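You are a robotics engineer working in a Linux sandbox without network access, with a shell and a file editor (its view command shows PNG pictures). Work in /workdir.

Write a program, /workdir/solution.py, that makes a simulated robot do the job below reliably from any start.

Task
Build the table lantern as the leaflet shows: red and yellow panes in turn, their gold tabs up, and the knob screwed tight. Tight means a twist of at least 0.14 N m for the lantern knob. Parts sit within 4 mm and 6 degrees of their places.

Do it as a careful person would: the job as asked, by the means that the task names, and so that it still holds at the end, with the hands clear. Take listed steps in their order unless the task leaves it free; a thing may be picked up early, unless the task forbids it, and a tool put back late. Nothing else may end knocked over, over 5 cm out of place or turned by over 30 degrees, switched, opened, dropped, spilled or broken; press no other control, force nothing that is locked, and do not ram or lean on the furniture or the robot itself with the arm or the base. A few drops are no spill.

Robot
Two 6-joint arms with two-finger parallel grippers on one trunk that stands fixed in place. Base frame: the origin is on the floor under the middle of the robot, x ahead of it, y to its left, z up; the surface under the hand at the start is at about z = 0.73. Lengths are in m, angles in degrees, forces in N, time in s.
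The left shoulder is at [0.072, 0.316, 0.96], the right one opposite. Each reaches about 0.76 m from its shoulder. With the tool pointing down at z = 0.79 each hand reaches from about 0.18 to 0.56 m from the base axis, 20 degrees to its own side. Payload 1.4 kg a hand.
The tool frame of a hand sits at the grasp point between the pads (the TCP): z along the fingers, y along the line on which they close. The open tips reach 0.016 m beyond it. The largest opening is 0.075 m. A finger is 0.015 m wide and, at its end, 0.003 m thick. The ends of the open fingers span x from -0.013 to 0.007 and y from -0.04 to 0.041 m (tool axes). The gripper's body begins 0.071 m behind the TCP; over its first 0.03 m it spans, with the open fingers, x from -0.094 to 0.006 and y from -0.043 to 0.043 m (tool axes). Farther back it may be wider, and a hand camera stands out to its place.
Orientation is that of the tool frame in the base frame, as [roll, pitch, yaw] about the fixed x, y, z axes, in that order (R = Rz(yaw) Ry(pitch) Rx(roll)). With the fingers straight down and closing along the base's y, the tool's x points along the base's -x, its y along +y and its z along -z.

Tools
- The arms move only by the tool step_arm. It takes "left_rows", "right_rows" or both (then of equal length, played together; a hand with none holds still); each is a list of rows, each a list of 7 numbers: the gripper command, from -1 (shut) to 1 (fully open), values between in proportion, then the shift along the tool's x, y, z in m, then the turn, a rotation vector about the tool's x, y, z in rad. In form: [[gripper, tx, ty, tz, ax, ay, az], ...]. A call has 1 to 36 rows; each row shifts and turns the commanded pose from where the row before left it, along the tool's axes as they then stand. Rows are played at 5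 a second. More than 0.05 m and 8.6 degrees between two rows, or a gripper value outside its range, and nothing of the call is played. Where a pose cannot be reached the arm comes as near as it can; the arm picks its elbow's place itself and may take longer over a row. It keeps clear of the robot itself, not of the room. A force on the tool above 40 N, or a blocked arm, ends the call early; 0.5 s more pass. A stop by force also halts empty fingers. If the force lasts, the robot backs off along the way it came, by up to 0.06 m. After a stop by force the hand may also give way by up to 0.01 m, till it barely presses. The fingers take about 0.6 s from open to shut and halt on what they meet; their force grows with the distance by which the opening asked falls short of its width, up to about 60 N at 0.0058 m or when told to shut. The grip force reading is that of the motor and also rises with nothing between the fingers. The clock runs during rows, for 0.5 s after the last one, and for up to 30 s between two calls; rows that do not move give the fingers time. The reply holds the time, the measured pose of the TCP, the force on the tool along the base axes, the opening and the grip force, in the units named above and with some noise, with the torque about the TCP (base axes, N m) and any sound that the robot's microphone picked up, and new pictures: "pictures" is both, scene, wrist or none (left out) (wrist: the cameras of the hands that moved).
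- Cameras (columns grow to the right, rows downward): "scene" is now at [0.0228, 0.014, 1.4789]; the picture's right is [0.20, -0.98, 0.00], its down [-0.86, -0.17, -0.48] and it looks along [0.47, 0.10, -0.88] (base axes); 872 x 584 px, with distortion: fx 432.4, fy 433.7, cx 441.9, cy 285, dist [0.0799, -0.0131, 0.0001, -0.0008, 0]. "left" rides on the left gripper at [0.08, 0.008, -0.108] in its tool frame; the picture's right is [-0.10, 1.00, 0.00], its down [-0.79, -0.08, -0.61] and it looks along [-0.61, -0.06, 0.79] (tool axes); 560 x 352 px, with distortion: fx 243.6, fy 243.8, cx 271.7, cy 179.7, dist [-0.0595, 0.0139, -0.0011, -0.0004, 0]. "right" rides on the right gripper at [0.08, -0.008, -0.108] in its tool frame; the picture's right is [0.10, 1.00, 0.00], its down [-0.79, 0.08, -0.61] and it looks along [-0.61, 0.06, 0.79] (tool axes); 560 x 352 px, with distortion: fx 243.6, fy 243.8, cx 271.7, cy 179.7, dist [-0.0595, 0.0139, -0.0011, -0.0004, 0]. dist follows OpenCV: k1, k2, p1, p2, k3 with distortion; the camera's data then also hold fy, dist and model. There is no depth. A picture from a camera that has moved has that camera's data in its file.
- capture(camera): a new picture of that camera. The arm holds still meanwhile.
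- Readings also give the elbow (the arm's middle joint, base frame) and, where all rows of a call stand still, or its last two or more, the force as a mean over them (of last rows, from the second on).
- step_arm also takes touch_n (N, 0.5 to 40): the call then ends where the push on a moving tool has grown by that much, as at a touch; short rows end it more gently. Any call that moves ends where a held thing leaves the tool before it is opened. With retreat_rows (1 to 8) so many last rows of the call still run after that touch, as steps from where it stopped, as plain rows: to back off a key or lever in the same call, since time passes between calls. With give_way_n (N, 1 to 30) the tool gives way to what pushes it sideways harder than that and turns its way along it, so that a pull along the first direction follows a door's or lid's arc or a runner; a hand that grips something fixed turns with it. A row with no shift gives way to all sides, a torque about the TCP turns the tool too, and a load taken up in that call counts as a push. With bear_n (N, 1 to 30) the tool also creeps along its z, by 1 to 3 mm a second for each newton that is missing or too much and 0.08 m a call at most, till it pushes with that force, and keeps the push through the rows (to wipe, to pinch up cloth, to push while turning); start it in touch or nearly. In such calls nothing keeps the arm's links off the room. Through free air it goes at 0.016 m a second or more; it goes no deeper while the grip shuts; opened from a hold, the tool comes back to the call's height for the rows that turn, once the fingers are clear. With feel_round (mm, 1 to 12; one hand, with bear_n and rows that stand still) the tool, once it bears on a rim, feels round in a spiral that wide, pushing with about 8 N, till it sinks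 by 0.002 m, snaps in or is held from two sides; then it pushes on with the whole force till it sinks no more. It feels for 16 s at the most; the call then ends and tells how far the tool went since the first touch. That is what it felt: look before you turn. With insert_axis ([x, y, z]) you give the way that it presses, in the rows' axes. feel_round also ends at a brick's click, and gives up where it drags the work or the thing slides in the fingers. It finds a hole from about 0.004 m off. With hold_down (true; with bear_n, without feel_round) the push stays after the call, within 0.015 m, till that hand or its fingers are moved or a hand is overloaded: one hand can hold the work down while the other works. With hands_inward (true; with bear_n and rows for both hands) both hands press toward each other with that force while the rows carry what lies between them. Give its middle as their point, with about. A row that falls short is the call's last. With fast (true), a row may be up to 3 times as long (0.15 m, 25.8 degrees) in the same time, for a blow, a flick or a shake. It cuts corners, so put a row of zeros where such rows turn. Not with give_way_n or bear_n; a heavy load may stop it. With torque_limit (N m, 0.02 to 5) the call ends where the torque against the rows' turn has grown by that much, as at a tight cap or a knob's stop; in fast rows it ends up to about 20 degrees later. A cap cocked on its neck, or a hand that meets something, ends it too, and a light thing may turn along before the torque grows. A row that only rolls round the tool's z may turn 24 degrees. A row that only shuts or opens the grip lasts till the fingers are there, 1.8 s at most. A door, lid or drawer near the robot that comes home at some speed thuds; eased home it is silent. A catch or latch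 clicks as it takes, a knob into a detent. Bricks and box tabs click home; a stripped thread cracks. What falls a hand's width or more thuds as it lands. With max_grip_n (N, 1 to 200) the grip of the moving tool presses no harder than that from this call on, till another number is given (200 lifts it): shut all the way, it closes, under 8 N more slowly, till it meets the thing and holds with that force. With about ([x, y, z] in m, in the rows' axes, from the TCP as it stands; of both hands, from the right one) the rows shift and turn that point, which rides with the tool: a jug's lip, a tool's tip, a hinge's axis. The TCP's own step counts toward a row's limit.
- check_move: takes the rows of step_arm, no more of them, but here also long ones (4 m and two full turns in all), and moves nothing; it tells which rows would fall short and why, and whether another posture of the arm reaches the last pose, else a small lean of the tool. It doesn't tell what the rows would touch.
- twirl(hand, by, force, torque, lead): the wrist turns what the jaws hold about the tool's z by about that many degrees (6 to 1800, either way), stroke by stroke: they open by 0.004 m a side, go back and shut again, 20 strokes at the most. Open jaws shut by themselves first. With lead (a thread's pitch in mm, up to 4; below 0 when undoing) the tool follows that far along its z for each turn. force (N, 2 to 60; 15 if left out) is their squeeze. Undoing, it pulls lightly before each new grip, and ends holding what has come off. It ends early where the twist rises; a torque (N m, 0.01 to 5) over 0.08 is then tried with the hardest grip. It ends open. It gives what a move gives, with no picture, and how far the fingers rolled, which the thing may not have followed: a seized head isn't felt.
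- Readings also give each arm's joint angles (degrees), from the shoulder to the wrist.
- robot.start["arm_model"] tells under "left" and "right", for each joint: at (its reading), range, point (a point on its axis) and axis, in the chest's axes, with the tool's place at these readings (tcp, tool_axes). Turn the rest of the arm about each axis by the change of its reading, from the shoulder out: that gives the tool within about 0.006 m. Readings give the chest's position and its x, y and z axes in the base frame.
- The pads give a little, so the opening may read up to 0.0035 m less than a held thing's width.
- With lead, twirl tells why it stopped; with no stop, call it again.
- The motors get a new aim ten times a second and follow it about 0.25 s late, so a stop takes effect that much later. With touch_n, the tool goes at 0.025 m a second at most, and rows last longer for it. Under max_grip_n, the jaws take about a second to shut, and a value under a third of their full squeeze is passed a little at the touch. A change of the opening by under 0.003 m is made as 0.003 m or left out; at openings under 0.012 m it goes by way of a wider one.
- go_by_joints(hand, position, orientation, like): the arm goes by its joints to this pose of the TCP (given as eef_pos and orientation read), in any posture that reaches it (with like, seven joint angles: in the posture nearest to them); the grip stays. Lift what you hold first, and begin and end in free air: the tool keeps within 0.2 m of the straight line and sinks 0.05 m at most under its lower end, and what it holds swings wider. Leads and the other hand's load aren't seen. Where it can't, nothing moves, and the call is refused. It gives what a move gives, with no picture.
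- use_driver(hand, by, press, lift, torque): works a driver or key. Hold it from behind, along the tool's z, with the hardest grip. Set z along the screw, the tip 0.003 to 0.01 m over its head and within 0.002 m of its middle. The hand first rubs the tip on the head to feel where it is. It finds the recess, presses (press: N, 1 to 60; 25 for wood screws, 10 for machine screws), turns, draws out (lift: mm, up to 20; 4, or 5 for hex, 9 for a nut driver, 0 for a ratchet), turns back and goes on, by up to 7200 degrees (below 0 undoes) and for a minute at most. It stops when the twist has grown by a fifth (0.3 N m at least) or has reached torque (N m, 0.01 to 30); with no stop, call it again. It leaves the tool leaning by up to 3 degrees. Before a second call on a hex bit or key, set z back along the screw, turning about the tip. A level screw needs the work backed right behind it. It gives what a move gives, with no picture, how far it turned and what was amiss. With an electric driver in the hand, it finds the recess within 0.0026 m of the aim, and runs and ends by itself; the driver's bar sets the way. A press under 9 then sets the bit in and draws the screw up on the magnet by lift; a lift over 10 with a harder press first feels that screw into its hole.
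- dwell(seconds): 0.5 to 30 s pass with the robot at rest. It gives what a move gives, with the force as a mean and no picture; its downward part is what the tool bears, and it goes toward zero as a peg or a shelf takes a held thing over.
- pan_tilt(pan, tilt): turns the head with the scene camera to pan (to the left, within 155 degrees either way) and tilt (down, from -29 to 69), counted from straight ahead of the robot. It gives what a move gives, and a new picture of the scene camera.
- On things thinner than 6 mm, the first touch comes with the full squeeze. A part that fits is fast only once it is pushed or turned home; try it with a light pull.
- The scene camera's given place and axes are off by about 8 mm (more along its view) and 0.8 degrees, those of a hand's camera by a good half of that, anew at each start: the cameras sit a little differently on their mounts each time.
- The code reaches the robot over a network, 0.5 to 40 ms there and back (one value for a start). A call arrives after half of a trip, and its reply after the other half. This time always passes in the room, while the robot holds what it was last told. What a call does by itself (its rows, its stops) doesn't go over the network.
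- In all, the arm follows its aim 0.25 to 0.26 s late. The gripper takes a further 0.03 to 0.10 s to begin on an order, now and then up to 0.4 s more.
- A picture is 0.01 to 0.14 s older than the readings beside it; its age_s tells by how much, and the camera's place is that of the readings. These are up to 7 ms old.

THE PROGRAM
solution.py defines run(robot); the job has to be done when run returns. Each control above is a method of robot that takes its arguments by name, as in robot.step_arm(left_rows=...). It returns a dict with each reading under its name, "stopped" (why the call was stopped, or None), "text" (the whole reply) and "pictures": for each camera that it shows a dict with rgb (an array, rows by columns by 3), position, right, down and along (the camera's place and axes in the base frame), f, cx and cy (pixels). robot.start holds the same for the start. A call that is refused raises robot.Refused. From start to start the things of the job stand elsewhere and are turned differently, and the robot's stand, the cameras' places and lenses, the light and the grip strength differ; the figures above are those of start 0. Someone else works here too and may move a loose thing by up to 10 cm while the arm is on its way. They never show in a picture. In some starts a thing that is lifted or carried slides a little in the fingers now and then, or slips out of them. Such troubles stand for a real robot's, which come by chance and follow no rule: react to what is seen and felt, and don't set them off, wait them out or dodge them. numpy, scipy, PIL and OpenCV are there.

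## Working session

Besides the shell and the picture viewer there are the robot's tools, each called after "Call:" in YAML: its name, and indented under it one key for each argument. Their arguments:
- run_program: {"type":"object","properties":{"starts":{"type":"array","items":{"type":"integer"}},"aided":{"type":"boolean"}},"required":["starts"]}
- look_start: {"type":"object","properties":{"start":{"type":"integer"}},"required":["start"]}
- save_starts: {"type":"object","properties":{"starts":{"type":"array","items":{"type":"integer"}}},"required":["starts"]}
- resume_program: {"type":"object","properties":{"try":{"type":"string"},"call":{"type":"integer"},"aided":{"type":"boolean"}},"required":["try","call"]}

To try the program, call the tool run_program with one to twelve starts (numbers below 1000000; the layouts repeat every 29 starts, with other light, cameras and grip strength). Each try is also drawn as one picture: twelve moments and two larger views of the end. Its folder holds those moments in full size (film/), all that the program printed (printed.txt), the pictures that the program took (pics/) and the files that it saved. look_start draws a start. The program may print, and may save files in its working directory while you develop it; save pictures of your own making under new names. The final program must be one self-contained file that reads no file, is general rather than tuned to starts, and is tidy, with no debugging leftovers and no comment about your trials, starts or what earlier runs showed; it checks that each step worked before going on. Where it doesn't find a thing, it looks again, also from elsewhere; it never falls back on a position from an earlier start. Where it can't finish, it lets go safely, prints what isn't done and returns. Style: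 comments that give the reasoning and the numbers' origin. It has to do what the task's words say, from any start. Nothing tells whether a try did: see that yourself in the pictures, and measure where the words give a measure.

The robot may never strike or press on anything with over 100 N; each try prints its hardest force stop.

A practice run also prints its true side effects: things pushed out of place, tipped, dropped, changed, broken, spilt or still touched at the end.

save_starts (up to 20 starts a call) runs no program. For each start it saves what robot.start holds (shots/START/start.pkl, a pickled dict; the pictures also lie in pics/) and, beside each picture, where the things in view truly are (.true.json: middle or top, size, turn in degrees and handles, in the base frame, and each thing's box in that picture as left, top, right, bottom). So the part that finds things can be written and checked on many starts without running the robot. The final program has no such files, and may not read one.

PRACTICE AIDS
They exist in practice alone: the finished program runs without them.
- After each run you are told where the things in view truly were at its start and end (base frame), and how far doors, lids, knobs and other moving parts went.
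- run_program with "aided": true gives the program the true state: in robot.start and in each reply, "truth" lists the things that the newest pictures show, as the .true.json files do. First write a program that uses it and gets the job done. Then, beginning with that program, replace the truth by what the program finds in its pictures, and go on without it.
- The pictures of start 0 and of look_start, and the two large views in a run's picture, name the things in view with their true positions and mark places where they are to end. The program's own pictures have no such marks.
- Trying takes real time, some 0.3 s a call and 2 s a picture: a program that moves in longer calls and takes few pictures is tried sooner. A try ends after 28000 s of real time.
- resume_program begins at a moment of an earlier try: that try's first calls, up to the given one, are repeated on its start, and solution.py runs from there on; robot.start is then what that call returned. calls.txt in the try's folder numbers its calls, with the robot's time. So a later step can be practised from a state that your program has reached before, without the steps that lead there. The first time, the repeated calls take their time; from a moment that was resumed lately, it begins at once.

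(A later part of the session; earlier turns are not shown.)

```bash
cd /workdir; cat src/i_moves*
```

```text
# ---------------------------------------------------------------- moving

class Obstacles:
    """Points to keep clear of: where they truly are, and for the robot's own parts also where its readings put them."""

    def __init__(self):
        self.true = self.as_read = np.zeros((1, 3))

    def add(self, bodies, as_read=()):
        """Takes in (shape, pose) pairs."""
        self.true = np.vstack([self.true] + [apply(T, shape.skin) for shape, T in bodies])
        self.as_read = np.vstack([self.as_read] + [apply(T, shape.skin) for shape, T in as_read])

    def add_arm(self, arm, q, gap=None):
        self.add(arm.bodies(q, gap), arm.bodies(q, gap, as_read=True))


class Moves(Eyes):
    """Brings the hands to true poses, through friction and sag, and clear of all that is known."""

    def __init__(self, robot):
        super().__init__(robot)
        self.random = np.random.default_rng(0)

    def note(self, arm, reply, path=()):
        """Takes in the readings after a move along a path of joint angles."""
        for each in self.arms:
            q = each.linkage.joints(read_pose(reply, each.side))
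            each.moved([*path[:-1], q] if each is arm else [q])
            each.gap, each.twist = reply[each.side + '_finger_gap'], reply[each.side + '_wrist_torque'][2]
        thing = self.held(arm)
        if thing and abs(arm.gap - arm.span) > 3.2 * MM:
            thing.lose()
            arm.weight = 0.0
            raise Trouble('the %s slipped out of the fingers' % thing.name)

    def play(self, arm, aims, path=(), **options):
        """Commands joint angles, one set to a row; a step that is too long for a row is split."""
        rows = []
        for T in arm.linkage.tool(np.array(aims)):
            way = step_between(arm.command, T)
            for left in range(int(max(np.linalg.norm(way[:3]) / 0.048, np.linalg.norm(way[3:]) / (8.4 * DEG))) + 1, 0, -1):
                step = (step_between(arm.command, T) / left).round(4)       # as the robot reads it, lest the sums drift apart
                rows.append([float(arm.grip), *step.tolist()])
                arm.command = nudge(arm.command, step)
        for first in range(0, len(rows), 36):
            reply = self.robot.step_arm(**{arm.side + '_rows': rows[first:first + 36]}, **options)
            if reply['stopped'] or 'out of reach' in reply['text']:
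                arm.command = read_pose(reply, arm.side)
                self.note(arm, reply)
                raise Trouble(reply['stopped'] or 'the %s arm fell short' % arm.side)
        self.note(arm, reply, path)

    def follow(self, arm, path):
        """Leads the joints along a list of readings, each by as much as friction and load hold it back.

        A joint that is to stay is aimed at the middle of its friction, where it does not creep.
        Returns how far each joint fell short, and how far it last ran one way.
        """
        anchor, aims, run = arm.q, [], np.zeros(6)
        for q in path:
            step = np.where(np.abs(q - anchor) > 0.07 * DEG, q - anchor, 0)
            run = np.where(step * run < 0, 0, run) + step
            anchor = anchor + step
            lead = np.where(run > 0, arm.lead[1], np.where(run < 0, arm.lead[0], arm.lead.mean(axis=0)))
            lead = lead * (1 - np.array([.5, 0, .4, .6, .4, .4]) * np.exp(-np.abs(run) / (0.25 * DEG)))     # tiny moves meet less of it
            aims.append(np.clip(anchor + lead * arm.friction(q) + arm.weight * arm.sag(q), Linkage.LOW, Linkage.HIGH))
        self.play(arm, aims + aims[-1:], path)
        return anchor - arm.q, run

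    @staticmethod
    def adapt(arm, short, run):
        """Learns from how far the joints fell short after a move through free air."""
        for way, moved in enumerate([run < -1 * DEG, run > 1 * DEG]):
            arm.lead[way] += 0.2 * np.clip(short, -0.4 * DEG, 0.4 * DEG) * moved

    def trace(self, arm, poses):
        """Moves the tool through true poses, of which the first is about the present one."""
        path = arm.joints_for(poses)
        if arm.linkage.room(path[1:]).min() < -1 * DEG:
            raise Trouble('out of reach of the %s arm' % arm.side)
        travel = np.where(np.abs(path[-1] - arm.q) > 0.1 * DEG, np.sign(path[-1] - path[-2]), arm.travel)
        return self.follow(arm, list(arm.joints_for(poses[1:], travel)))

    def line(self, arm, T, pace=10 * MM, free=True):
        """Moves the tool straight to a true pose, by `pace` a row; not free: it may bear on something."""
        start = arm.world()
        way = gap_between(start, T)
        count = int(max(np.linalg.norm(way[:3]) / pace, np.linalg.norm(way[3:]) / (3 * DEG))) + 1
        outcome = self.trace(arm, np.array([pose(start[:3, 3] + share * way[:3], rot(share * way[3:]) @ start[:3, :3])
                                            for share in np.arange(count + 1) / count]))
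        if free:
            self.adapt(arm, *outcome)

    def settle(self, arm, T, points, tolerance, slack=Z):
        """Corrects until points that ride on the tool stand where pose T would put them, less exactly along `slack`.

        A joint that is moved comes to rest some 0.15 degrees off at random, so each correction
        uses only those joints that gain more than they spoil.
        """
        weights, damping, extra = np.eye(3) - 0.7 * np.outer(slack, slack), 0.06 ** 2 * len(points), np.zeros(6)
        for attempt in range(12):
            now = apply(arm.world(), points)
            miss = ((apply(T, points) - now) @ weights).ravel()
            if np.abs(miss).max() < tolerance * (1 + 0.08 * attempt):
                return
            _, pivots, axes = arm.linkage.frames(arm.q)
            levers = (np.cross(axes[:, None], now - pivots[:, None]) @ weights).reshape(6, -1).T
            options = []
            for used in list(itertools.product([0, 1], repeat=6))[1:]:
                A = levers * used
                step = np.linalg.solve(A.T @ A + damping * np.eye(6), A.T @ miss)
                options.append((np.sum((miss - A @ step) ** 2) + np.sum((0.1 * DEG * A) ** 2) + damping * step @ step, step))
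            step = min(options, key=lambda option: option[0])[1]
            sense = np.sign(step)
            step = step + arm.bent(arm.q) - arm.bent(arm.q, np.where(sense, sense, arm.travel))
            step += sense * 0.07 * DEG * (np.abs(step) < 0.07 * DEG)
            before, extra = arm.q, extra * (extra * sense > 0)
            self.follow(arm, [before + step + extra])
            # A joint that stuck is asked for more the next time.
            extra = np.where(np.abs(arm.q - before) < 0.3 * np.abs(step), extra + 0.15 * DEG * sense, 0)

    def relax(self, arm):
        """Takes the strain off the joints where they stand."""
        self.follow(arm, [arm.q])

    def open_jaws(self, arm, opening):
        grip = 2 * opening / JAW_SPAN - 1
        if grip != arm.grip:
            arm.grip = grip
            self.play(arm, [arm.linkage.joints(arm.command)] * 2)

    def shut_jaws(self, arm, squeeze):
        arm.grip = -1.0
        self.play(arm, [arm.linkage.joints(arm.command)] * 3, max_grip_n=squeeze)

    def sync(self, arm):
        """Makes the robot's commanded pose the present one, which rows then count from; False if it refuses."""
        T = arm.linkage.tool(arm.q)
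        place, angles = T[:3, 3].round(4), Rotation.from_matrix(T[:3, :3]).as_euler('xyz', degrees=True).round(1)
        try:
            reply = self.robot.go_by_joints(hand=arm.side, position=place.tolist(), orientation=angles.tolist())
        except self.robot.Refused:
            return False
        arm.command = euler_pose(place, angles)
        self.note(arm, reply)
        return True

    # ------------------------------------------------------------ finding a way

    def fixtures(self, skip=()):
        """The robot's trunk and all things at rest but those in `skip`."""
        fixed = Obstacles()
        fixed.add([(self.TRUNK, self.trunk())], [(self.TRUNK, EYE)])
        fixed.add([(thing.shape, thing.world()) for thing in self.known() if thing.parent not in self.arms and thing not in skip])
        return fixed

    def obstacles(self, arm):
        """All that this arm must not touch."""
        other, obstacles = self.other(arm), self.fixtures()
        obstacles.add_arm(other, other.q)
        obstacles.add([(thing.shape, thing.world()) for thing in self.things if thing.parent is other])
        return obstacles

    def clearance(self, arm, q, obstacles, gap=None, laden=True):
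        """Distance of the arm and its load from the obstacles, the table and the furniture beside it, up to 60 mm."""
        bodies, as_read, thing = arm.bodies(q, gap), arm.bodies(q, gap, as_read=True), self.held(arm)
        # The robot guards its own parts by its readings, errors and all, and stops some 4 mm short of them.
        # That distance is known exactly, so it counts double.
        least = 2 * (nearest(as_read, obstacles.as_read, 34 * MM) - 4 * MM)
        for jaws, wrist, upper, *_ in (bodies, as_read) if q[2] > 120 * DEG else ():
            # Folded so far, the hand nears its own upper arm.
            own = nearest([upper], np.vstack([apply(T, shape.skin[::3]) for shape, T in (jaws, wrist)]), 10 * MM) - 3 * MM
            least = least if own > 0 else min(least, own)
        if thing and laden:
            load = bodies[0][1] @ thing.T
            least = nearest(bodies[2:4], apply(load, thing.shape.skin), least)
            bodies.append((thing.shape, load))
        corners = np.vstack([apply(T, shape.corners) for shape, T in bodies])
        beside = TABLE_SIZE[1] / 2 + 0.1 - np.abs(corners[:, 1] - self.table[1, 3]).max()
        return nearest(bodies, obstacles.true, min(least, corners[:, 2].min() - TABLE, beside))

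    @staticmethod
    def between(arm, a, b):
        """Readings from a to b, at most 25 mm and 5 degrees apart at the tool."""
        T = arm.linkage.tool(np.linspace(a, b, 21))
        turns = Rotation.from_matrix(T[1:, :3, :3] @ T[:-1, :3, :3].transpose(0, 2, 1)).magnitude()
        count = 20 * max(np.linalg.norm(np.diff(T[:, :3, 3], axis=0), axis=1).max() / (25 * MM), turns.max() / (5 * DEG))
        return list(np.linspace(a, b, int(count) + 2)[1:])

    def route(self, arm, goal):
        """Readings that lead to the goal clear of everything: straight in the joints, or by raised poses."""
        obstacles, ends = self.obstacles(arm), [arm.q, goal]
        margins = [(self.clearance(arm, q, obstacles) - 2 * MM, arm.world(q)[:3, 3]) for q in ends]

        def free(a, b):
            # On the move the tool is up to 15 mm off its way; near the ends the way may be as tight as they are.
            for q in self.between(arm, a, b):
                here = arm.world(q)[:3, 3]
                needed = min(22 * MM, *(margin + 0.1 * np.linalg.norm(here - place) for margin, place in margins))
                if self.clearance(arm, q, obstacles) < needed:
                    return False
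            return True

        # Chains of stops grow from both ends in turn, upward at first and ever more at random, until two meet.
        random, trees = self.random, [[[q]] for q in ends]
        for attempt in range(300):
            side = attempt % 2
            chain = trees[side][-1]
            for other in sorted(trees[1 - side], key=len)[:4]:
                if free(chain[-1], other[-1]):
                    stops = (other + chain[::-1]) if side else (chain + other[::-1])
                    return [q for a, b in zip(stops, stops[1:]) for q in self.between(arm, a, b) + [b]]
            tree, wild = trees[1 - side], min(1, attempt / 12)
            for _ in range(30):
                chain = tree[random.integers(len(tree))]
                T = arm.world(chain[-1])
                T = pose(T[:3, 3] + random.uniform(0.02, 0.1) * Z + wild * (random.normal(0, 0.04, 3) - 0.02 * X),
                         rot(wild * random.normal(0, 0.15, 3)) @ T[:3, :3])
                q = arm.joints_for(T)
                if arm.linkage.room(q) > 2 * DEG and T[2, 3] < 1.25 and free(chain[-1], q):
                    tree.append(chain + [q])
                    break
        raise Trouble('no free way for the %s arm' % arm.side)

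    def travel(self, arm, T):
        q = arm.joints_for(T)
        if arm.linkage.room(q) < -1 * DEG:
            raise Trouble('out of reach of the %s arm' % arm.side)
        self.adapt(arm, *self.follow(arm, self.route(arm, q)))

    def back_off(self, arm):
        """Lifts the hand straight up, as far as it can, until it and its load are clear of the parts."""
        fixed = self.fixtures()
        for _ in range(7):
            T = raised(arm.world(), 30 * MM)
            gains = self.clearance(arm, arm.q, fixed) < 12 * MM and T[2, 3] < 1.08
            if gains and arm.linkage.room(arm.joints_for(T)) > 0:
                self.line(arm, T, 5 * MM, free=False)

    def park(self, arm):
        """Folds the arm away, more or less far if it or its load needs the room."""
        obstacles = self.obstacles(arm)
        options = [arm.berth + ahead * DEG * np.array([0, 1, -.7, -.3, 0, 0]) for ahead in (0, -15, 15, 30)]
        q = max(options, key=lambda q: min(self.clearance(arm, q, obstacles), 25 * MM))
        if np.abs(arm.q - q).max() > 3 * DEG:
            self.follow(arm, self.route(arm, q))

    # ------------------------------------------------------------ posting a hand's camera

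    def watch(self, arm, target, dip, across=None, busy=None, wanted=()):
        """Posts an idle arm where its camera sees a place from about `dip` above; False if it cannot.

        across: a heading that the line of sight should cross; busy: the room that the other arm will need;
        wanted: points that should not be hidden.
        """
        tools = [arm.world()]
        for facing, slope, distance in itertools.product(AROUND, (-25, -15, -5, 5, 15), np.arange(0.23, 0.5, 0.05)):
            down = dip + slope * DEG
            sight = np.cos(down) * heading(facing * DEG) - np.sin(down) * Z
            # The camera sees past the fingers best some 18 degrees off the tool's axis.
            tools.append(grasp(target - distance * sight, facing * DEG, 72 * DEG - down) @ pose(-arm.mount[:3, 3]))
        tools = np.array(tools)
        q, cameras = arm.joints_for(tools), tools @ arm.mount
        sights = target - cameras[:, :3, 3]
        # Near is sharp; the elbow should stay over the robot's own platform; staying put saves a move.
        merits = -2 * np.abs(np.linalg.norm(sights, axis=1) - 0.27) - 0.7 * np.abs(np.arcsin(-unit(sights)[:, 2]) - dip)
        merits -= 0.3 * np.maximum(np.sign(arm.linkage.base[1]) * q[:, 0], 0) + 0.3 * np.maximum(-q[:, 1], 0)
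        if across is not None:
            merits += np.abs(np.sin(np.arctan2(sights[:, 1], sights[:, 0]) - across))
        x, y, z = apply(inv(cameras[0]), target)
        merits[0] += 0.12 if abs(x) < 0.35 * z and -0.55 * z < y < -0.1 * z and z < 0.5 else -np.inf
        merits[arm.linkage.room(q) < 3 * DEG] = -np.inf
        obstacles, busy = self.obstacles(arm), busy or Obstacles()
        screens = Group([(thing.shape, thing.world()) for thing in self.known() if thing.parent not in self.arms] + [(self.TRUNK, self.trunk())])
        best, best_merit = None, -np.inf
        for each in np.argsort(-merits):
            if merits[each] <= best_merit:
                break
            # What stands within a hand's breadth of the target belongs to the view.
            blocked, *hidden = screens.hides(np.array([target - 0.13 * unit(sights[each]), *wanted]), cameras[each, :3, 3], 3 * MM)
            merit = merits[each] - 0.6 * sum(hidden) / max(len(hidden), 1)
            if not blocked and merit > best_merit:
                # The other arm gets a wider berth than things at rest; an arm that stays put is surer of its place.
                room = min(self.clearance(arm, q[each], obstacles, JAW_SPAN) + 15 * MM, self.clearance(arm, q[each], busy, JAW_SPAN))
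                if room > (40 if each else 33) * MM:
                    best, best_merit = each, merit
        if best is None:
            return False
        if best:
            self.travel(arm, tools[best])
        self.open_jaws(arm, JAW_SPAN)
        return True

    def peer(self, target, dip=55 * DEG, across=None):
        """Looks down on a place with the nearest idle hand that can, and checks all that shows."""
        for arm in sorted(self.arms, key=lambda arm: np.linalg.norm(arm.linkage.base - target)):
            if not self.held(arm) and self.watch(arm, target, dip, across):
                view = self.picture(arm.camera)
                self.survey(view, arm.camera)
                return view, arm.camera
        return None
```

```bash
cd /workdir; cat src/j_hands*
```

```text
# ---------------------------------------------------------------- taking, fitting and setting down

# hold: the tool's pose in the part's frame; goal: which of the goals on offer.
Plan = namedtuple('Plan', 'arm grip hold goal')


class Hands(Moves):
    """Picks parts up and brings them into their seats or onto the table."""

    # The corners of the hand that come nearest to the table: fingertips, body, camera.
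    KEEL = mm((6, 0, 15), (-7, 0, 15), (-94, 0, -65), (92, 0, -95), (111, 0, -120))
    LEAD_IN = 15 * MM       # a part is brought to this height over its first touch

    # ------------------------------------------------------------ choosing how

    def ease(self, arm, grip, poses, heights):
        """How well an arm can have each hold on a part at these poses and heights, in radians; -inf: not at all."""
        tools = poses[..., None, :, :] @ grip.holds
        true = inv(arm.shift()) @ tools
        room = np.min([arm.linkage.room(arm.linkage.joints(backed(true, h)) - arm.errors[0]) for h in heights], axis=0)
        lowest = (tools[..., 2, :3] @ self.KEEL.T).min(axis=-1) + tools[..., 2, 3] + heights[0]
        able = (room > 2 * DEG) & (lowest > TABLE + 1.5 * MM) & (np.abs(tools[..., 2, 1]) < 0.6)
        lean = np.abs(np.arccos(-tools[..., 2, 2].clip(-1, 1)) - grip.tilt * DEG)
        return np.where(able, np.minimum(room, 15 * DEG) + 0.1 * room - 0.25 * lean, -np.inf)

    def ways(self, thing, T):
        """(arm, grip, ease of each hold) for taking a thing that stands at T (... x 4 x 4, all upright or all lying)."""
        grips = thing.kind.grips if T[..., 2, 2].mean() > 0.7 else thing.kind.side_grips
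        return [(arm, grip, self.ease(arm, grip, T, (0, thing.kind.rise))) for arm in self.arms for grip in grips]

    def present_ways(self, thing):
        """The ways to take a thing as it stands now; a thing in the hand stays there."""
        if thing.parent in self.arms:
            return [(thing.parent, thing.parent.holding._replace(holds=inv(thing.T)[None]), np.array([20 * DEG]))]
        return [(arm, grip._replace(holds=grip.holds[take > -np.inf]), take[take > -np.inf]) for arm, grip, take in self.ways(thing, thing.world())]

    def heights(self, thing):
        """The heights over its seat at which a part must be within reach."""
        joint = thing.kind.joint
        return np.linspace(joint.rest, joint.entry + self.LEAD_IN, 3)

    def prospect(self, ways, goals, heights):
        """The ease of the best way to one of the goals, by reach alone."""
        return np.max([np.minimum(take, self.ease(arm, grip, goals, heights).max(axis=-2)).max(axis=-1, initial=-np.inf)
                       for arm, grip, take in ways], axis=0)

    def confines(self, arm, skip):
        """What an arm has to keep clear of at best, that is with the other arm folded away."""
        obstacles, other = self.fixtures(skip), self.other(arm)
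        obstacles.add_arm(other, other.berth)
        return obstacles

    def roomy_ways(self, thing):
        """The present ways to take a thing, less those that would bring the arm up against the robot itself."""
        for arm, grip, take in self.present_ways(thing):
            robot = self.confines(arm, self.things)
            rooms = [self.clearance(arm, arm.joints_for(thing.world() @ hold), robot, grip.opening, False) for hold in grip.holds]
            yield arm, grip, np.where(np.array(rooms) > 1 * MM, take, -np.inf)

    def choose(self, thing, goals, heights, worth=0):
        """The plan that leaves the joints most room and the hand clear at both ends, or None."""
        options = []
        for arm, grip, take in self.present_ways(thing):
            put = self.ease(arm, grip, goals, heights)
            merits = np.minimum(take, put) + 0.3 * (take + put) + np.reshape(worth, (-1, 1))
            # What has been tried in vain counts for less each time.
            for hold in [hold for tried, hold in thing.tries if tried is arm]:
                merits -= 8 * DEG * np.exp(-((grip.holds - hold)[:, :3, :3] ** 2).sum(axis=(1, 2)) / (20 * DEG) ** 2)
            options += [(merits[goal, hold], Plan(arm, grip, grip.holds[hold], goal)) for goal, hold in np.argwhere(np.isfinite(merits))]
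        obstacles, rooms = {arm: self.confines(arm, [thing]) for arm in self.arms}, {}

        def room(plan, T, heights):
            arm, opening, tool = plan.arm, plan.grip.opening, T @ plan.hold
            key = (arm, opening, heights[-1], (tool.round(3) + 0.0).tobytes())
            if key not in rooms:
                rooms[key] = min(self.clearance(arm, arm.joints_for(backed(tool, h)), obstacles[arm], opening, False) for h in heights)
            return rooms[key]

        # Up to 8 mm, each millimetre of room for the hand counts like a degree and a half of the joints'.
        best, best_merit = None, -np.inf
        for merit, plan in sorted(options, key=lambda option: -option[0]):
            if merit < best_merit or len(rooms) > 1200:
                break
            at_take = 8 * MM if thing.parent is plan.arm else room(plan, thing.world(), np.linspace(0, thing.kind.rise, 3))
            if at_take > 0.5 * MM:
                both = np.minimum([at_take, room(plan, goals[plan.goal], heights)], 8 * MM)
                merit -= 1.5 * DEG * (16 - both.sum() / MM)
                if both.min() > 0.5 * MM and merit > best_merit:
                    best, best_merit = plan, merit
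        return best

    def free_poses(self, thing, rest, step, turns):
        """Poses in which a thing can rest on the table clear of all others, with these headings."""
        corners = apply(rest, thing.shape.corners)
        places = self.grid(step, 0)
        poses = np.array([pose(place, turn * Z) for place in places[places[:, 0] < 0.62] for turn in turns])
        others = self.fixtures([thing]).true
        rim = corners[ConvexHull(corners[:, :2]).vertices]
        rim = np.vstack([rim, (rim + np.roll(rim, 1, axis=0)) / 2, rim / 2])
        rims = rim @ poses[:, :3, :3].transpose(0, 2, 1) + poses[:, None, :3, 3]
        clear = cKDTree(others[others[:, 2] < TABLE + 0.2, :2]).query(rims[..., :2], distance_upper_bound=0.02)[0].min(axis=1) > 15 * MM
        on_top = (np.abs(apply(inv(self.table), rims)[..., :2]) < TABLE_SIZE / 2 - 10 * MM).all(axis=(1, 2))
        return poses[clear & on_top] @ rest

    # ------------------------------------------------------------ doing it

    def marks(self):
        """The large things at rest, by which the cameras keep their bearings."""
        return [thing for thing in self.things[:6] if thing.parent not in self.arms]

    def confirm(self, cameras, things):
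        """Looks at the things and at the large ones around; one that is not there ends the step."""
        seen = self.look(cameras, [mark for mark in self.marks() if mark not in things] + things)
        for thing in things:
            if seen[thing] is False:
                raise Trouble('the %s is not where it was' % thing.name, thing)
        return seen

    def inspect(self, arm, things):
        """Looks with the hand's own camera, which cannot judge distance well, and with the two others across it."""
        return self.confirm([self.other(arm).camera, arm.camera, self.head], things)

    def post(self, arm, thing, hold, poses, heights):
        """Posts the other arm clear of this one's work at the poses, where it sees the last from the side."""
        busy = Obstacles()
        for T in [raised(T, h) for T in poses for h in (0, heights[-1], 70 * MM)]:
            busy.add_arm(arm, arm.joints_for(T @ hold), 60 * MM)
            busy.add([(thing.shape, T)])
        target = poses[-1][:3, 3] + (heights[-1] + 0.01) * Z
        tips = thing.kind.joint.points if thing.kind.joint else TIP
        wanted = [point for h in mm(-8, 5, 20) for point in apply(raised(poses[-1], heights[-1] + h), tips)]
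        return self.watch(self.other(arm), target, 25 * DEG, yaw_of(poses[-1] @ hold), busy, wanted)

    def fetch(self, thing, plan, goal, heights):
        """Takes a thing, unless it is in the hand, and holds it over the goal, with the other hand looking on."""
        arm = plan.arm
        posted = self.post(arm, thing, plan.hold, [thing.world(), goal], heights)
        if not posted:
            self.park(self.other(arm))
        if thing.parent is not arm:
            self.take(thing, plan)
        self.travel(arm, raised(goal, heights[-1]) @ inv(thing.T))
        if not posted:
            self.post(arm, thing, plan.hold, [goal], heights)

    def take(self, thing, plan, lift=None):
        """Grips a thing and lifts it, if not by `lift`, then clear of what it sat in."""
        arm, grip, hold, _ = plan
        holder = [thing.parent] if thing.parent else []
        thing.tries = thing.tries + [(arm, hold)]
        self.open_jaws(arm, grip.opening)
        self.travel(arm, backed(thing.world() @ hold, thing.kind.rise))
        # Many like pictures from afar share their errors, and leave the filter surer than it should be.
        self.belief.loosen(thing.block, 0.5 * thing.play)
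        seen = self.confirm([arm.camera], holder + [thing])[thing]
        self.line(arm, backed(thing.world() @ hold, 25 * MM))
        if not self.confirm([arm.camera], holder + [thing])[thing] and not seen:
            raise Trouble('the %s does not show clearly' % thing.name, thing)
        self.line(arm, thing.world() @ hold, 5 * MM)
        self.settle(arm, thing.world() @ hold, mm((0, -20, 8), (0, 20, 8)), 1.2 * MM)
        self.relax(arm)
        self.shut_jaws(arm, grip.squeeze)
        # The pads give about a millimetre.
        if abs(arm.gap + 1.2 * MM - grip.width) > 3 * MM:
            self.open_jaws(arm, grip.opening)
            raise Trouble('the fingers did not close on the %s' % thing.name, thing)
        rise = thing.kind.joint.entry + self.LEAD_IN if thing.parent in self.family(self.foot) else thing.kind.rise
        self.grasped(thing, plan)
        self.line(arm, (raised if holder else backed)(arm.world(), lift or rise), 4 * MM)

    def grasped(self, thing, plan):
        """Notes that a thing is in the hand. The pads centre it and square it to themselves, but it may pivot between them."""
        arm, grip, hold, _ = plan
        thing.haunts = [(thing.parent, thing.T)] if thing.parent else []
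        arm.holding, arm.span, arm.weight = grip, arm.gap, thing.kind.weight
        # This frame has y across the pads and z along the thing.
        jaws = pose(apply(hold, PAD[:3, 3]), np.c_[np.cross(hold[:3, 1], Z), hold[:3, 1], Z])
        thing.pass_to(arm, doubt([.5, 4, .5], [4, 1.5, 4 if grip.contact == FACES else 1], jaws),
                      doubt([3, 0, 3], [7 * (grip.contact == BALL), 7, 2 * (grip.contact < FACES)], jaws))
        set_by_pads = [1, 3, 5][:grip.contact]
        jacobian = np.zeros((len(set_by_pads), Belief.SIZE))
        jacobian[:, thing.block] = adjoint(inv(jaws))[set_by_pads]
        self.belief.learn(jacobian, -jacobian[:, thing.block] @ step_between(inv(hold), thing.T),
                          np.diag(spread(0.3, [.5, 0, .4])[set_by_pads] ** 2))

    def let_go(self, arm):
        """Opens the hand on a thing that already counts as resting, and lifts it clear."""
        arm.weight = 0.0
        self.relax(arm)
        self.open_jaws(arm, arm.holding.opening)
        self.line(arm, backed(arm.world(), 30 * MM), 5 * MM)
        self.back_off(arm)

    def put_down(self, thing, goal):
        arm = thing.parent
        self.inspect(arm, [thing])
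        # Aimed a little under the table, the soft arm gives the load up to it.
        self.line(arm, raised(goal, -1 * MM - 0.4 * MM * arm.weight) @ inv(thing.T), 3 * MM, free=False)
        thing.lay(pose([*thing.world()[:2, 3], goal[2, 3]], goal[:3, :3]), 3, 3)
        self.let_go(arm)
        self.inspect(arm, [thing])

    def sink(self, thing, base, seat):
        """Lowers a part toward its seat as long as it goes; True if it gets there.

        Pressed onto a rim, a leaning tool skids off and drags the lantern along. So each step asks for little
        more than the part has reached, and only the middle of a long way, where it is guided, is gone in strides.
        """
        arm, joint = thing.parent, thing.joint(base)

        def place():
            return (inv(base.world() @ seat) @ thing.world())[:3, 3]

        push = 0.0
        while place()[2] > joint.rest + 1 * MM:
            before = place()
            depth = joint.entry - before[2]
            if depth < 2 * MM:
                way = 4 * MM - depth + push
                self.follow(arm, [arm.q + share * way * arm.stoop(thing.world()[:3, 3])[0] for share in (0.3, 0.6, 0.8, 1)])
                through, skid = place()[2] < joint.entry - 2 * MM, 0
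            else:
                way = min(np.clip(min(2 * depth, before[2] - 16 * MM), 6 * MM, 40 * MM), before[2] - joint.rest + 1.5 * MM)
                self.line(arm, raised(base.world() @ seat, before[2] - way - push) @ inv(thing.T), max(2 * MM, way / 8), free=False)
                through, skid = place()[2] < before[2] - 0.4 * way, np.linalg.norm((place() - before)[:2])
            if not through and (push or skid > 2 * MM or place()[2] < joint.home):
                break
            # Friction alone may hold the arm up by 4 mm. So much more is only 1 to 2 N, and tells that from a rim.
            push = 0.0 if through else 4 * MM
        return place()[2] < joint.home

    def insert(self, thing, base, seat):
        """Brings a held part into its seat on the base, and lets go once the cameras see it there.

        Each joint that moves lands 0.3 degrees off, which is 2 mm at the tip. So the part is lined up on the arc
        that the shoulder alone will lower it along, and the other joints stand still until it has entered.
        """
        arm, joint = thing.parent, thing.joint(base)

        def aim(height):
            mouth = raised(base.world() @ seat, joint.entry - 0.5 * MM)
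            change, way = arm.stoop(mouth[:3, 3])
            return arm.world(arm.joints_for(mouth @ inv(thing.T)) - height * change), way

        thing.haunts = thing.haunts[:1] + [(base, seat)]
        self.inspect(arm, [base, thing])
        # The cameras are least sure along the hand's line of sight, so a miss is followed by tries along it.
        for offset in mm(0, 0, 1.3, -1.3, 2.5, -2.5):
            self.line(arm, aim(5 * MM)[0], 4 * MM)
            self.inspect(arm, [base, thing])
            T, way = aim(4 * MM)
            self.settle(arm, pose(offset * heading(yaw_of(T))) @ T, apply(thing.T, joint.points), joint.tolerance, way)
            for _ in range(2):
                if not self.sink(thing, base, seat):
                    break
                # A part that is pushed up in the fingers, or passes beside its seat, lets the hand sink all the same.
                self.inspect(arm, [base, thing])
                x, y, z = (inv(base.world() @ seat) @ thing.world())[:3, 3]
                if z < joint.home and np.hypot(x, y) < 6 * MM:
                    thing.seat(base, seat)
                    self.let_go(arm)
                    self.inspect(arm, [base, thing])
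                    return
            self.belief.loosen(thing.block, 0.1 * thing.slip)
        raise Trouble('the %s does not go into its seat' % thing.name)
```

```bash
cd /workdir; cat src/k_job*
```

```text
# ---------------------------------------------------------------- the job

class Job(Hands):
    """The leaflet's steps: foot, candle, six posts, crown, six panes in turn, roof, knob."""

    BOSS = 86.5 * MM        # on the roof: where the knob comes home
    TURNING = Grip(grasps(mm(0, 0, 11.5), [0], [35]), 28 * MM, 38 * MM, 20, 35)
    SWINGS = np.arange(63, -64, -7) * DEG       # a stroke, clockwise from above: the thread is right-handed
    FIRM = 55               # N: the grip for the last strokes

    def __init__(self, robot):
        super().__init__(robot)
        self.stages = [[self.candle], self.posts, [self.crown], self.panes, [self.roof], [self.knob]]
        self.idle_twists = [0.1]        # N m: the wrist's friction, as read while the knob runs free
        self.tight = False

    # ------------------------------------------------------------ seats

    def seats(self, part):
        """What a part sits on, and its seats there (seats x the turns in which it fits each)."""
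        base, places, count = {
            'candle': (self.foot, [pose(FLOOR * Z)], 24),
            'post': (self.foot, raised(np.array(SOCKETS), FLOOR + 0.5 * MM), 24),
            'crown': (self.foot, [pose(CROWN * Z)], 6),
            'pane': (self.crown, raised(np.array(SLOTS), FLOOR - CROWN), 2),
            'roof': (self.crown, [pose(4 * MM * Z)], 6),
            'knob': (self.roof, [pose(92 * MM * Z)], 24)}[part.name]
        return base, np.array(places)[:, None] @ spins(count)

    def seat_of(self, part):
        """Which seat a part is seen to sit in, well within the task's 4 mm and 6 degrees, or None."""
        base, seats = self.seats(part)
        for index, turns in enumerate(seats if part.parent is base and not part.lost else []):
            for seat in turns:
                step = step_between(seat, part.T)
                step[2] = max(step[2], 0)       # it cannot be lower than its seat
                if np.linalg.norm(step[:3]) < 3 * MM and np.linalg.norm(step[3:5 + bool(part.kind.period)]) < 4.5 * DEG:
                    return index
        return None

    def yellow_panes(self):
        """Green over red is about 0.25 on a red pane and 0.75 on a yellow one, and there are three of each."""
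        for slant in (45, -45, 0, 60, -60, 20):
            votes = {pane: np.clip((np.array(pane.tints) - 0.52) / 0.1, -1, 1).sum() / (len(pane.tints) + 10) for pane in self.panes}
            ranked = sorted(votes, key=votes.get)
            if votes[ranked[3]] - votes[ranked[2]] > 0.5:
                return ranked[3:]
            # In the rack, only a slanting view gets past the neighbours.
            pane = min(ranked[2:4], key=lambda pane: len(pane.tints))
            self.peer(pane.middle(), (55 - abs(slant) / 3) * DEG, yaw_of(pane.world()) + slant * DEG)
        raise Trouble('the panes do not show as three red and three yellow')

    def pane_orders(self, loose, free, crowns):
        """The orders of the free slots that give the loose panes their colours in turn, and the ease of each move (orders x panes x crowns)."""
        yellow, done = self.yellow_panes(), [(pane, pane.fitted - 1) for pane in self.panes if pane.fitted]
        orders = [order for order in itertools.permutations(free)
                  if len({(pane in yellow) ^ k % 2 for pane, k in [*zip(loose, order), *done]}) == 1]
        if not orders:
            raise Trouble('the colours of the panes are not in turn')
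        goals, eases = crowns[:, None, None] @ self.seats(loose[0])[1][:, :1], []
        for pane in loose:
            ways = []
            for (arm, grip, take), turn in itertools.product(self.roomy_ways(pane), spins(2)):
                # Leaning outward by over 42 degrees, the hand would have its camera down among the panes opposite.
                holds = turn @ grip.holds
                ways.append((arm, grip._replace(holds=holds), take - 30 * DEG * (holds[:, 1, 2] > np.sin(42 * DEG))))
            eases.append(self.prospect(ways, goals, self.heights(pane)[::2]))
        return orders, np.maximum(eases, -1)[np.arange(len(loose)), :, np.array(orders)]

    def choices(self, parts):
        """(part, seat) pairs still to do, the best first.

        The hand's camera hangs low behind the fingers, so it takes the nearest parts first and fills the farthest seats first.
        """
        base, seats = self.seats(parts[0])
        loose = [part for part in parts if not part.fitted]
        arm = min(self.arms, key=lambda arm: np.linalg.norm(arm.linkage.base - loose[0].world()[:3, 3]))
        loose.sort(key=lambda part: (part.parent not in self.arms, part.parent is not base,
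                                     np.linalg.norm(part.world()[:2, 3] - arm.linkage.base[:2])))
        free = sorted(set(range(len(seats))) - {part.fitted - 1 for part in parts},
                      key=lambda k: -np.linalg.norm((base.world() @ seats[k, 0])[:2, 3] - arm.linkage.base[:2]))
        pairs = [(part, k) for k in free for part in loose]
        if parts is self.panes:
            orders, eases = self.pane_orders(loose, free, base.world()[None])
            ranked = sorted(zip(orders, eases[:, :, 0]), key=lambda entry: sorted(entry[1]), reverse=True)
            # A move that needs the hand to lean far outward is made first, while the slots opposite are empty.
            pairs = list(dict.fromkeys((loose[i], order[i]) for order, ease in ranked for i in np.argsort(ease > -10 * DEG, kind='stable')))
        # A part in the hand, or one that hangs on the lantern, comes before all others.
        urgent = loose[0].parent in self.arms or loose[0].parent is base
        return [(part, k) for part, k in pairs if part is loose[0] or not urgent]

    # ------------------------------------------------------------ the steps

    def get_ready(self):
        """Finds everything with the head, then lets each hand's camera learn where its arm truly is."""
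        self.survey(self.find_table(), self.head)
        self.seek(self.foot)
        for arm, thing in [(self.left, self.rack), (self.right, self.crown)]:
            for target in [self.foot, thing] if thing in self.known() else [self.foot]:
                if self.watch(arm, target.world()[:3, 3] + 0.05 * Z, 55 * DEG):
                    self.survey(self.picture(arm.camera), arm.camera)
            self.park(arm)
        for thing in self.things:
            if thing is not self.leaflet:
                self.seek(thing)

    def convenience(self, feet):
        """For each pose of the foot, the ease of the hardest thing to be done on it."""
        places = {self.foot: feet}
        eases = []
        for parts in self.stages:
            base, seats = self.seats(parts[0])
            goals = places[base][:, None, None] @ seats
            places[parts[0]] = goals[:, 0, 0]
            if parts[0] is self.knob:
                eases.append(np.max([self.stroke(arm, goals[:, 0, 0, :3, 3])[1] for arm in self.arms], axis=0))
                continue
            if parts is self.panes:
                eases.append(self.pane_orders(parts, range(6), places[base])[1].min(axis=1).max(axis=0))
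                continue
            ways = [(arm, grip, take.max(axis=0)) for arm, grip, take in self.ways(parts[0], np.array([part.world() for part in parts]))]
            if not parts[0].kind.period:        # round parts: one turn in the seat stands for all, with any heading of the hand
                goals = goals[:, :, :1]
                ways = [(arm, grip, take.max()) for arm, grip, take in ways]
            eases.append(self.prospect(ways, goals, self.heights(parts[0])[::2]).min(axis=1))
        return np.maximum(eases, -10 * DEG).min(axis=0)

    def place_foot(self):
        """Where the lantern would stand out of easy reach, its foot is first set nearer, by as little as will do."""
        foot = self.foot
        self.seek(foot)
        now = -np.inf if foot.parent else self.convenience(foot.world()[None])[0]
        if now > 3 * DEG:
            return
        goals = self.free_poses(foot, EYE, 15 * MM, yaw_of(foot.world()) + np.arange(-24, 25, 12) * DEG)
        shifts = np.linalg.norm(goals[:, :2, 3] - foot.world()[:2, 3], axis=1)
        goals, shifts = goals[shifts < 0.18], shifts[shifts < 0.18]
        worth = np.minimum(self.convenience(goals), 8 * DEG)
        plan = self.choose(foot, goals, (0, 25 * MM), np.where(worth > now + 1.5 * DEG, 10 * (worth - 0.3 * shifts), -np.inf))
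        if plan:
            self.fetch(foot, plan, goals[plan.goal], (0, 25 * MM))
            self.put_down(foot, goals[plan.goal])

    def shunt(self, part, goals=None):
        """Lays a part on the table, or stands a pane in the rack; where given, so that it can next be brought to one of the goals."""
        bays = [bay for bay in BAYS if part in self.panes and self.vacant(part, self.rack, bay)]
        bays = (np.reshape(bays, (-1, 1, 4, 4)) @ spins(2)).reshape(-1, 4, 4)
        groups, worths = [self.rack.world() @ bays], []
        for rest in part.kind.rests:
            upright = tilt_of(rest) < 1 * DEG
            groups.append(self.free_poses(part, rest, 40 * MM, np.arange(0, part.kind.period or 1 if upright else 360, 20) * DEG))
        for poses in groups:
            # The way should be short, and end well away from the lantern.
            shift, aside = (np.linalg.norm(poses[:, :2, 3] - thing.world()[:2, 3], axis=1) for thing in (part, self.foot))
            worths.append(3 * np.minimum(aside, 0.26) - 0.5 * shift)
            if goals is not None and len(poses):
                worths[-1] += 2 * np.maximum(self.prospect(self.ways(part, poses), goals, self.heights(part)), -30 * DEG)
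        poses, heights = np.concatenate(groups), (0, RACKED.entry + self.LEAD_IN if len(bays) else 25 * MM)
        plan = self.choose(part, poses, heights, np.concatenate(worths))
        if not plan:
            raise Trouble('no hand can handle the %s where it is' % part.name)
        self.fetch(part, plan, poses[plan.goal], heights)
        if plan.goal < len(bays):
            self.insert(part, self.rack, bays[plan.goal])
        else:
            self.put_down(part, poses[plan.goal])

    def free_knob(self):
        """The knob comes last. Where the lantern will by then bar the way to it, it is laid elsewhere beforehand."""
        self.seek(self.knob)
        self.examine(self.knob)
        now = self.belief.save()
        for parts in self.stages[:-1]:
            base, seats = self.seats(parts[0])
            for part, turns in zip(parts, seats):
                part.seat(base, turns[0])
        goals = self.roof.world() @ self.seats(self.knob)[1][0]
        barred = self.knob.parent or not self.choose(self.knob, self.knob.world()[None], (0, 25 * MM))
        self.belief.restore(now)
        if barred:
            self.shunt(self.knob, goals)

    def examine(self, part):
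        """Which end of a lying part is which shows only from near."""
        if tilt_of(part.world()) > 45 * DEG and not part.parent:
            picture = self.peer(part.middle())
            if picture and not self.find(*picture, part):
                raise Trouble('the %s does not show from near' % part.name, part)

    def add_one(self, parts):
        """Fits one more of these parts."""
        if self.survey(self.picture(self.head), self.head):
            self.take_stock()
        base, seats = self.seats(parts[0])
        for thing in [base] + parts:
            self.seek(thing)
        if self.count_in(parts):
            return
        for _ in range(3):
            for part in parts:
                self.examine(part)
            choices = self.choices(parts)
            for part, k in choices:
                goals = base.world() @ seats[k]
                plan = self.choose(part, goals, self.heights(part))
                if plan:
                    self.fetch(part, plan, goals[plan.goal], self.heights(part))
                    self.insert(part, base, seats[k, plan.goal])
                    if not self.count_in([part]):
                        raise Trouble('the %s does not sit right' % part.name)
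                    return
            part, k = choices[0]
            self.shunt(part, base.world() @ seats[k])
        raise Trouble('the %s cannot be brought within reach of its seat' % part.name)

    def count_in(self, parts):
        """Ticks off those that are newly seen in their seats; True if there are any."""
        newly = [part for part in parts if not part.fitted and self.seat_of(part) is not None]
        for part in newly:
            part.fitted = 1 + self.seat_of(part)
            part.slip = doubt([2, 2, 0], [0, 0, 2])     # the lantern's top sways on its posts
        if self.roof in newly:
            # From here on only the stud matters, and the whole roof's outline would place it a millimetre off.
            self.roof.shape = roof_shape(whole=False)
            self.belief.loosen(self.roof.block, doubt([1, 1, 0.5], 0))
        return bool(newly)

    def check_posts(self):
        """A jolt to the crown may let a post slip out and lean on it. Looks from both sides, and strikes such posts off."""
        for post in self.posts:
            post.slip = doubt(0.3, [4, 4, 0])
        for arm in self.arms:
            if self.watch(arm, self.foot.world()[:3, 3] + 0.09 * Z, 30 * DEG, 0):
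                self.look([arm.camera], [self.foot, self.crown] + self.posts)
        for post in self.posts:
            post.fitted = 0 if self.seat_of(post) is None else 1 + self.seat_of(post)
        return all(post.fitted for post in self.posts)

    def right_posts(self):
        """Leaning posts stand up by themselves while the crown is lifted off their pins; the panes stay in its slots."""
        crown, heights = self.crown, (0, 18 * MM)
        self.seek(crown)
        if crown.parent is not self.foot:
            raise Trouble('the crown has come off')
        plan = None if self.check_posts() else self.choose(crown, crown.world()[None], heights)
        if plan:
            seat = min(self.seats(crown)[1][0], key=lambda T: np.linalg.norm(T - crown.T))
            for pane in self.panes:
                pane.pass_to(self.foot, FIXED, pane.slip)
            self.post(plan.arm, crown, plan.hold, [crown.world()], heights)
            crown.fitted = 0
            self.take(crown, plan, heights[-1])
            self.insert(crown, self.foot, seat)
            self.check_posts()
        if not crown.fitted and not self.count_in([crown]):
            raise Trouble('the crown does not sit right')

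    # ------------------------------------------------------------ screwing the knob down

    def stroke(self, arm, centres):
        """For a knob at these places: the heading in the middle of a stroke, and the ease of that stroke."""
        out = np.arctan2(centres[:, 1] - arm.linkage.base[1], centres[:, 0] - arm.linkage.base[0])
        stops = [(0, swing) for swing in self.SWINGS[::3]] + [(KINDS['knob'].rise, 0)]
        knobs = np.array([[pose(centre + height * Z, (middle + swing) * Z) for height, swing in stops] for centre, middle in zip(centres, out)])
        return out, self.ease(arm, self.TURNING, knobs, [0]).min(axis=(1, 2))

    def screw(self):
        """Turns the knob stroke by stroke. The hand cannot point straight down this high, so it leans and swings round."""
        knob, hold = self.knob, self.TURNING.holds[0]
        arm = max(self.arms, key=lambda arm: self.stroke(arm, knob.world()[None, :3, 3])[1][0])
        middle, = self.stroke(arm, knob.world()[None, :3, 3])[0]
        at, lead = len(self.SWINGS) // 2, np.zeros(3)

        def tools(shift=0 * Z):
            return np.array([pose(knob.world()[:3, 3] + shift, (middle + swing) * Z) @ hold for swing in self.SWINGS])

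        self.park(self.other(arm))
        self.open_jaws(arm, 50 * MM)
        self.travel(arm, tools(knob.kind.rise * Z)[at])
        self.confirm([arm.camera, self.head], [self.roof, knob])
        self.line(arm, tools()[at], 5 * MM)
        for _ in range(40):
            # The swing back ends off by much the same each time.
            self.trace(arm, tools(lead)[at::-1])
            lead -= 0.6 * (arm.world() @ inv(hold) - knob.world())[:3, 3]
            self.belief.loosen(knob.block, doubt([.1, .1, .4], 0))
            self.confirm([arm.camera], [self.roof, knob])
            self.settle(arm, tools()[0], PAD[None, :3, 3], 1.5 * MM)
            # Until the thread has taken, the hand bears down a little.
            proud = knob.T[2, 3] - self.BOSS
            at = self.turn(arm, tools(-1 * MM * (proud > 4.3 * MM) * Z), proud < 1.7 * MM)
            self.relax(arm)
            self.open_jaws(arm, self.TURNING.opening)
            if self.tight:
                self.trace(arm, tools()[np.linspace(at, len(self.SWINGS) // 2, 10).round().astype(int)])
                self.line(arm, raised(arm.world(), knob.kind.rise), 5 * MM)
                return
        raise Trouble('the knob does not come tight')

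    def turn(self, arm, path, firm):
        """Grips the knob and leads the hand along the path until the knob is tight; returns how far it got.

        A light grip lets the knob centre itself, but at 0.0075 N m for each newton it would slip before
        the knob is tight. So near the end the grip is firm, and the twist is felt every few degrees.
        The wrist's friction wanders by 0.06 N m, so the twist is taken well over the task's 0.14 N m.
        """
        self.shut_jaws(arm, self.FIRM if firm else self.TURNING.squeeze)
        if abs(arm.gap + 1.2 * MM - self.TURNING.width) > 3 * MM:
            raise Trouble('the fingers did not close on the knob')
        at, strain = 0, 0.0
        while at < len(path) - 1 and not self.tight:
            stretch = path[at:at + (10 if not firm else 3 if strain < 0.05 else 2)]
            self.trace(arm, stretch)
            at += len(stretch) - 1
            before, strain = strain, arm.twist - np.median(self.idle_twists)
            self.tight = firm and (strain > 0.27 or min(before, strain) > 0.21)
            if not firm:
                self.idle_twists.append(arm.twist)
                if strain > 0.08:
                    firm = True
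                    self.shut_jaws(arm, self.FIRM)
        return at

    # ------------------------------------------------------------ when something goes wrong

    def seek(self, thing):
        """Looks for a lost thing with the hands' cameras all over the table, beginning where it was last."""
        places = self.grid(0.2, 0.1)
        for place in sorted(places[places[:, 0] < 0.75], key=lambda place: np.linalg.norm(place - thing.world()[:3, 3])):
            if thing in self.known():
                return
            self.peer(place)
        if thing not in self.known():
            raise Trouble('the %s is nowhere to be seen' % thing.name)

    def retreat(self, arm):
        """Brings an arm to rest from wherever a step has left it."""
        synced = self.sync(arm)
        if arm.grip == -1 and not self.held(arm):
            self.open_jaws(arm, min(arm.gap + 12 * MM, JAW_SPAN))
        self.back_off(arm)
        self.park(arm)
        if not synced:
            self.sync(arm)

    def withdraw(self):
        """Brings both arms to rest: first the one nearer the middle, unless the other bars its way."""
        first, second = sorted(self.arms, key=lambda arm: abs(arm.world()[1, 3]))
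        try:
            self.retreat(first)
        except Trouble:
            self.retreat(second)
            second = first
        self.retreat(second)

    def take_stock(self, suspect=None):
        """Clears the head's view and looks everything over; what is not where it was counts as lost until it is found."""
        self.withdraw()
        view = self.picture(self.head)
        missing = self.survey(view, self.head)
        if suspect and suspect.parent in self.arms:
            self.belief.loosen(suspect.block, 4 * suspect.slip)
        elif suspect and not suspect.astray() and suspect.root() not in missing:
            # What carries it may have been shifted, and a rack looks much the same one bay off.
            place = suspect.middle()
            self.find(view, self.head, suspect.root())
            if not suspect.fitted and np.linalg.norm(suspect.middle() - place) < 8 * MM:
                # The head sees it where a hand did not, so a hand has to look once more.
                suspect.mirages = suspect.mirages + [place]
                missing.append(suspect)
        for thing in missing:
            thing.lose()
        self.survey(view, self.head)

    def attempt(self, step, *arguments):
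        """Does a step, taking stock and trying again up to four times."""
        suspect = None
        for tries in range(5):
            try:
                if tries:
                    self.take_stock(suspect)
                return step(*arguments)
            except (Trouble, self.robot.Refused, np.linalg.LinAlgError) as trouble:
                print('Trouble:', trouble)
                suspect = getattr(trouble, 'suspect', None)
        raise Trouble('a step failed five times')

    def build(self):
        for arm in self.arms:
            self.see_fingers(arm, View(self.robot.start['pictures'][arm.side]))
        self.attempt(self.withdraw)
        self.attempt(self.get_ready)
        self.attempt(self.place_foot)
        self.attempt(self.free_knob)
        for parts in self.stages:
            while not all(part.fitted for part in parts):
                self.attempt(self.add_one, parts)
            if parts is self.panes:
                self.attempt(self.right_posts)
        self.attempt(self.screw)
        self.attempt(self.check_posts)

    def finish(self):
        """Lays down whatever is still in a hand, and parks."""
        for arm in self.arms:
            if self.held(arm):
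                self.shunt(self.held(arm))
        self.withdraw()

    def undone(self):
        names = [part.name for parts in self.stages for part in parts if not part.fitted]
        return ['fit %d x %s' % (names.count(name), name) for name in dict.fromkeys(names)] + ['screw the knob tight'] * (not self.tight)


def run(robot):
    job = Job(robot)
    for task in (job.build, lambda: job.attempt(job.finish)):
        try:
            task()
        except Trouble as trouble:
            print('Giving up:', trouble)
    print('Not done: ' + ', '.join(job.undone()) if job.undone() else 'The lantern is built and its knob is tight.')
```

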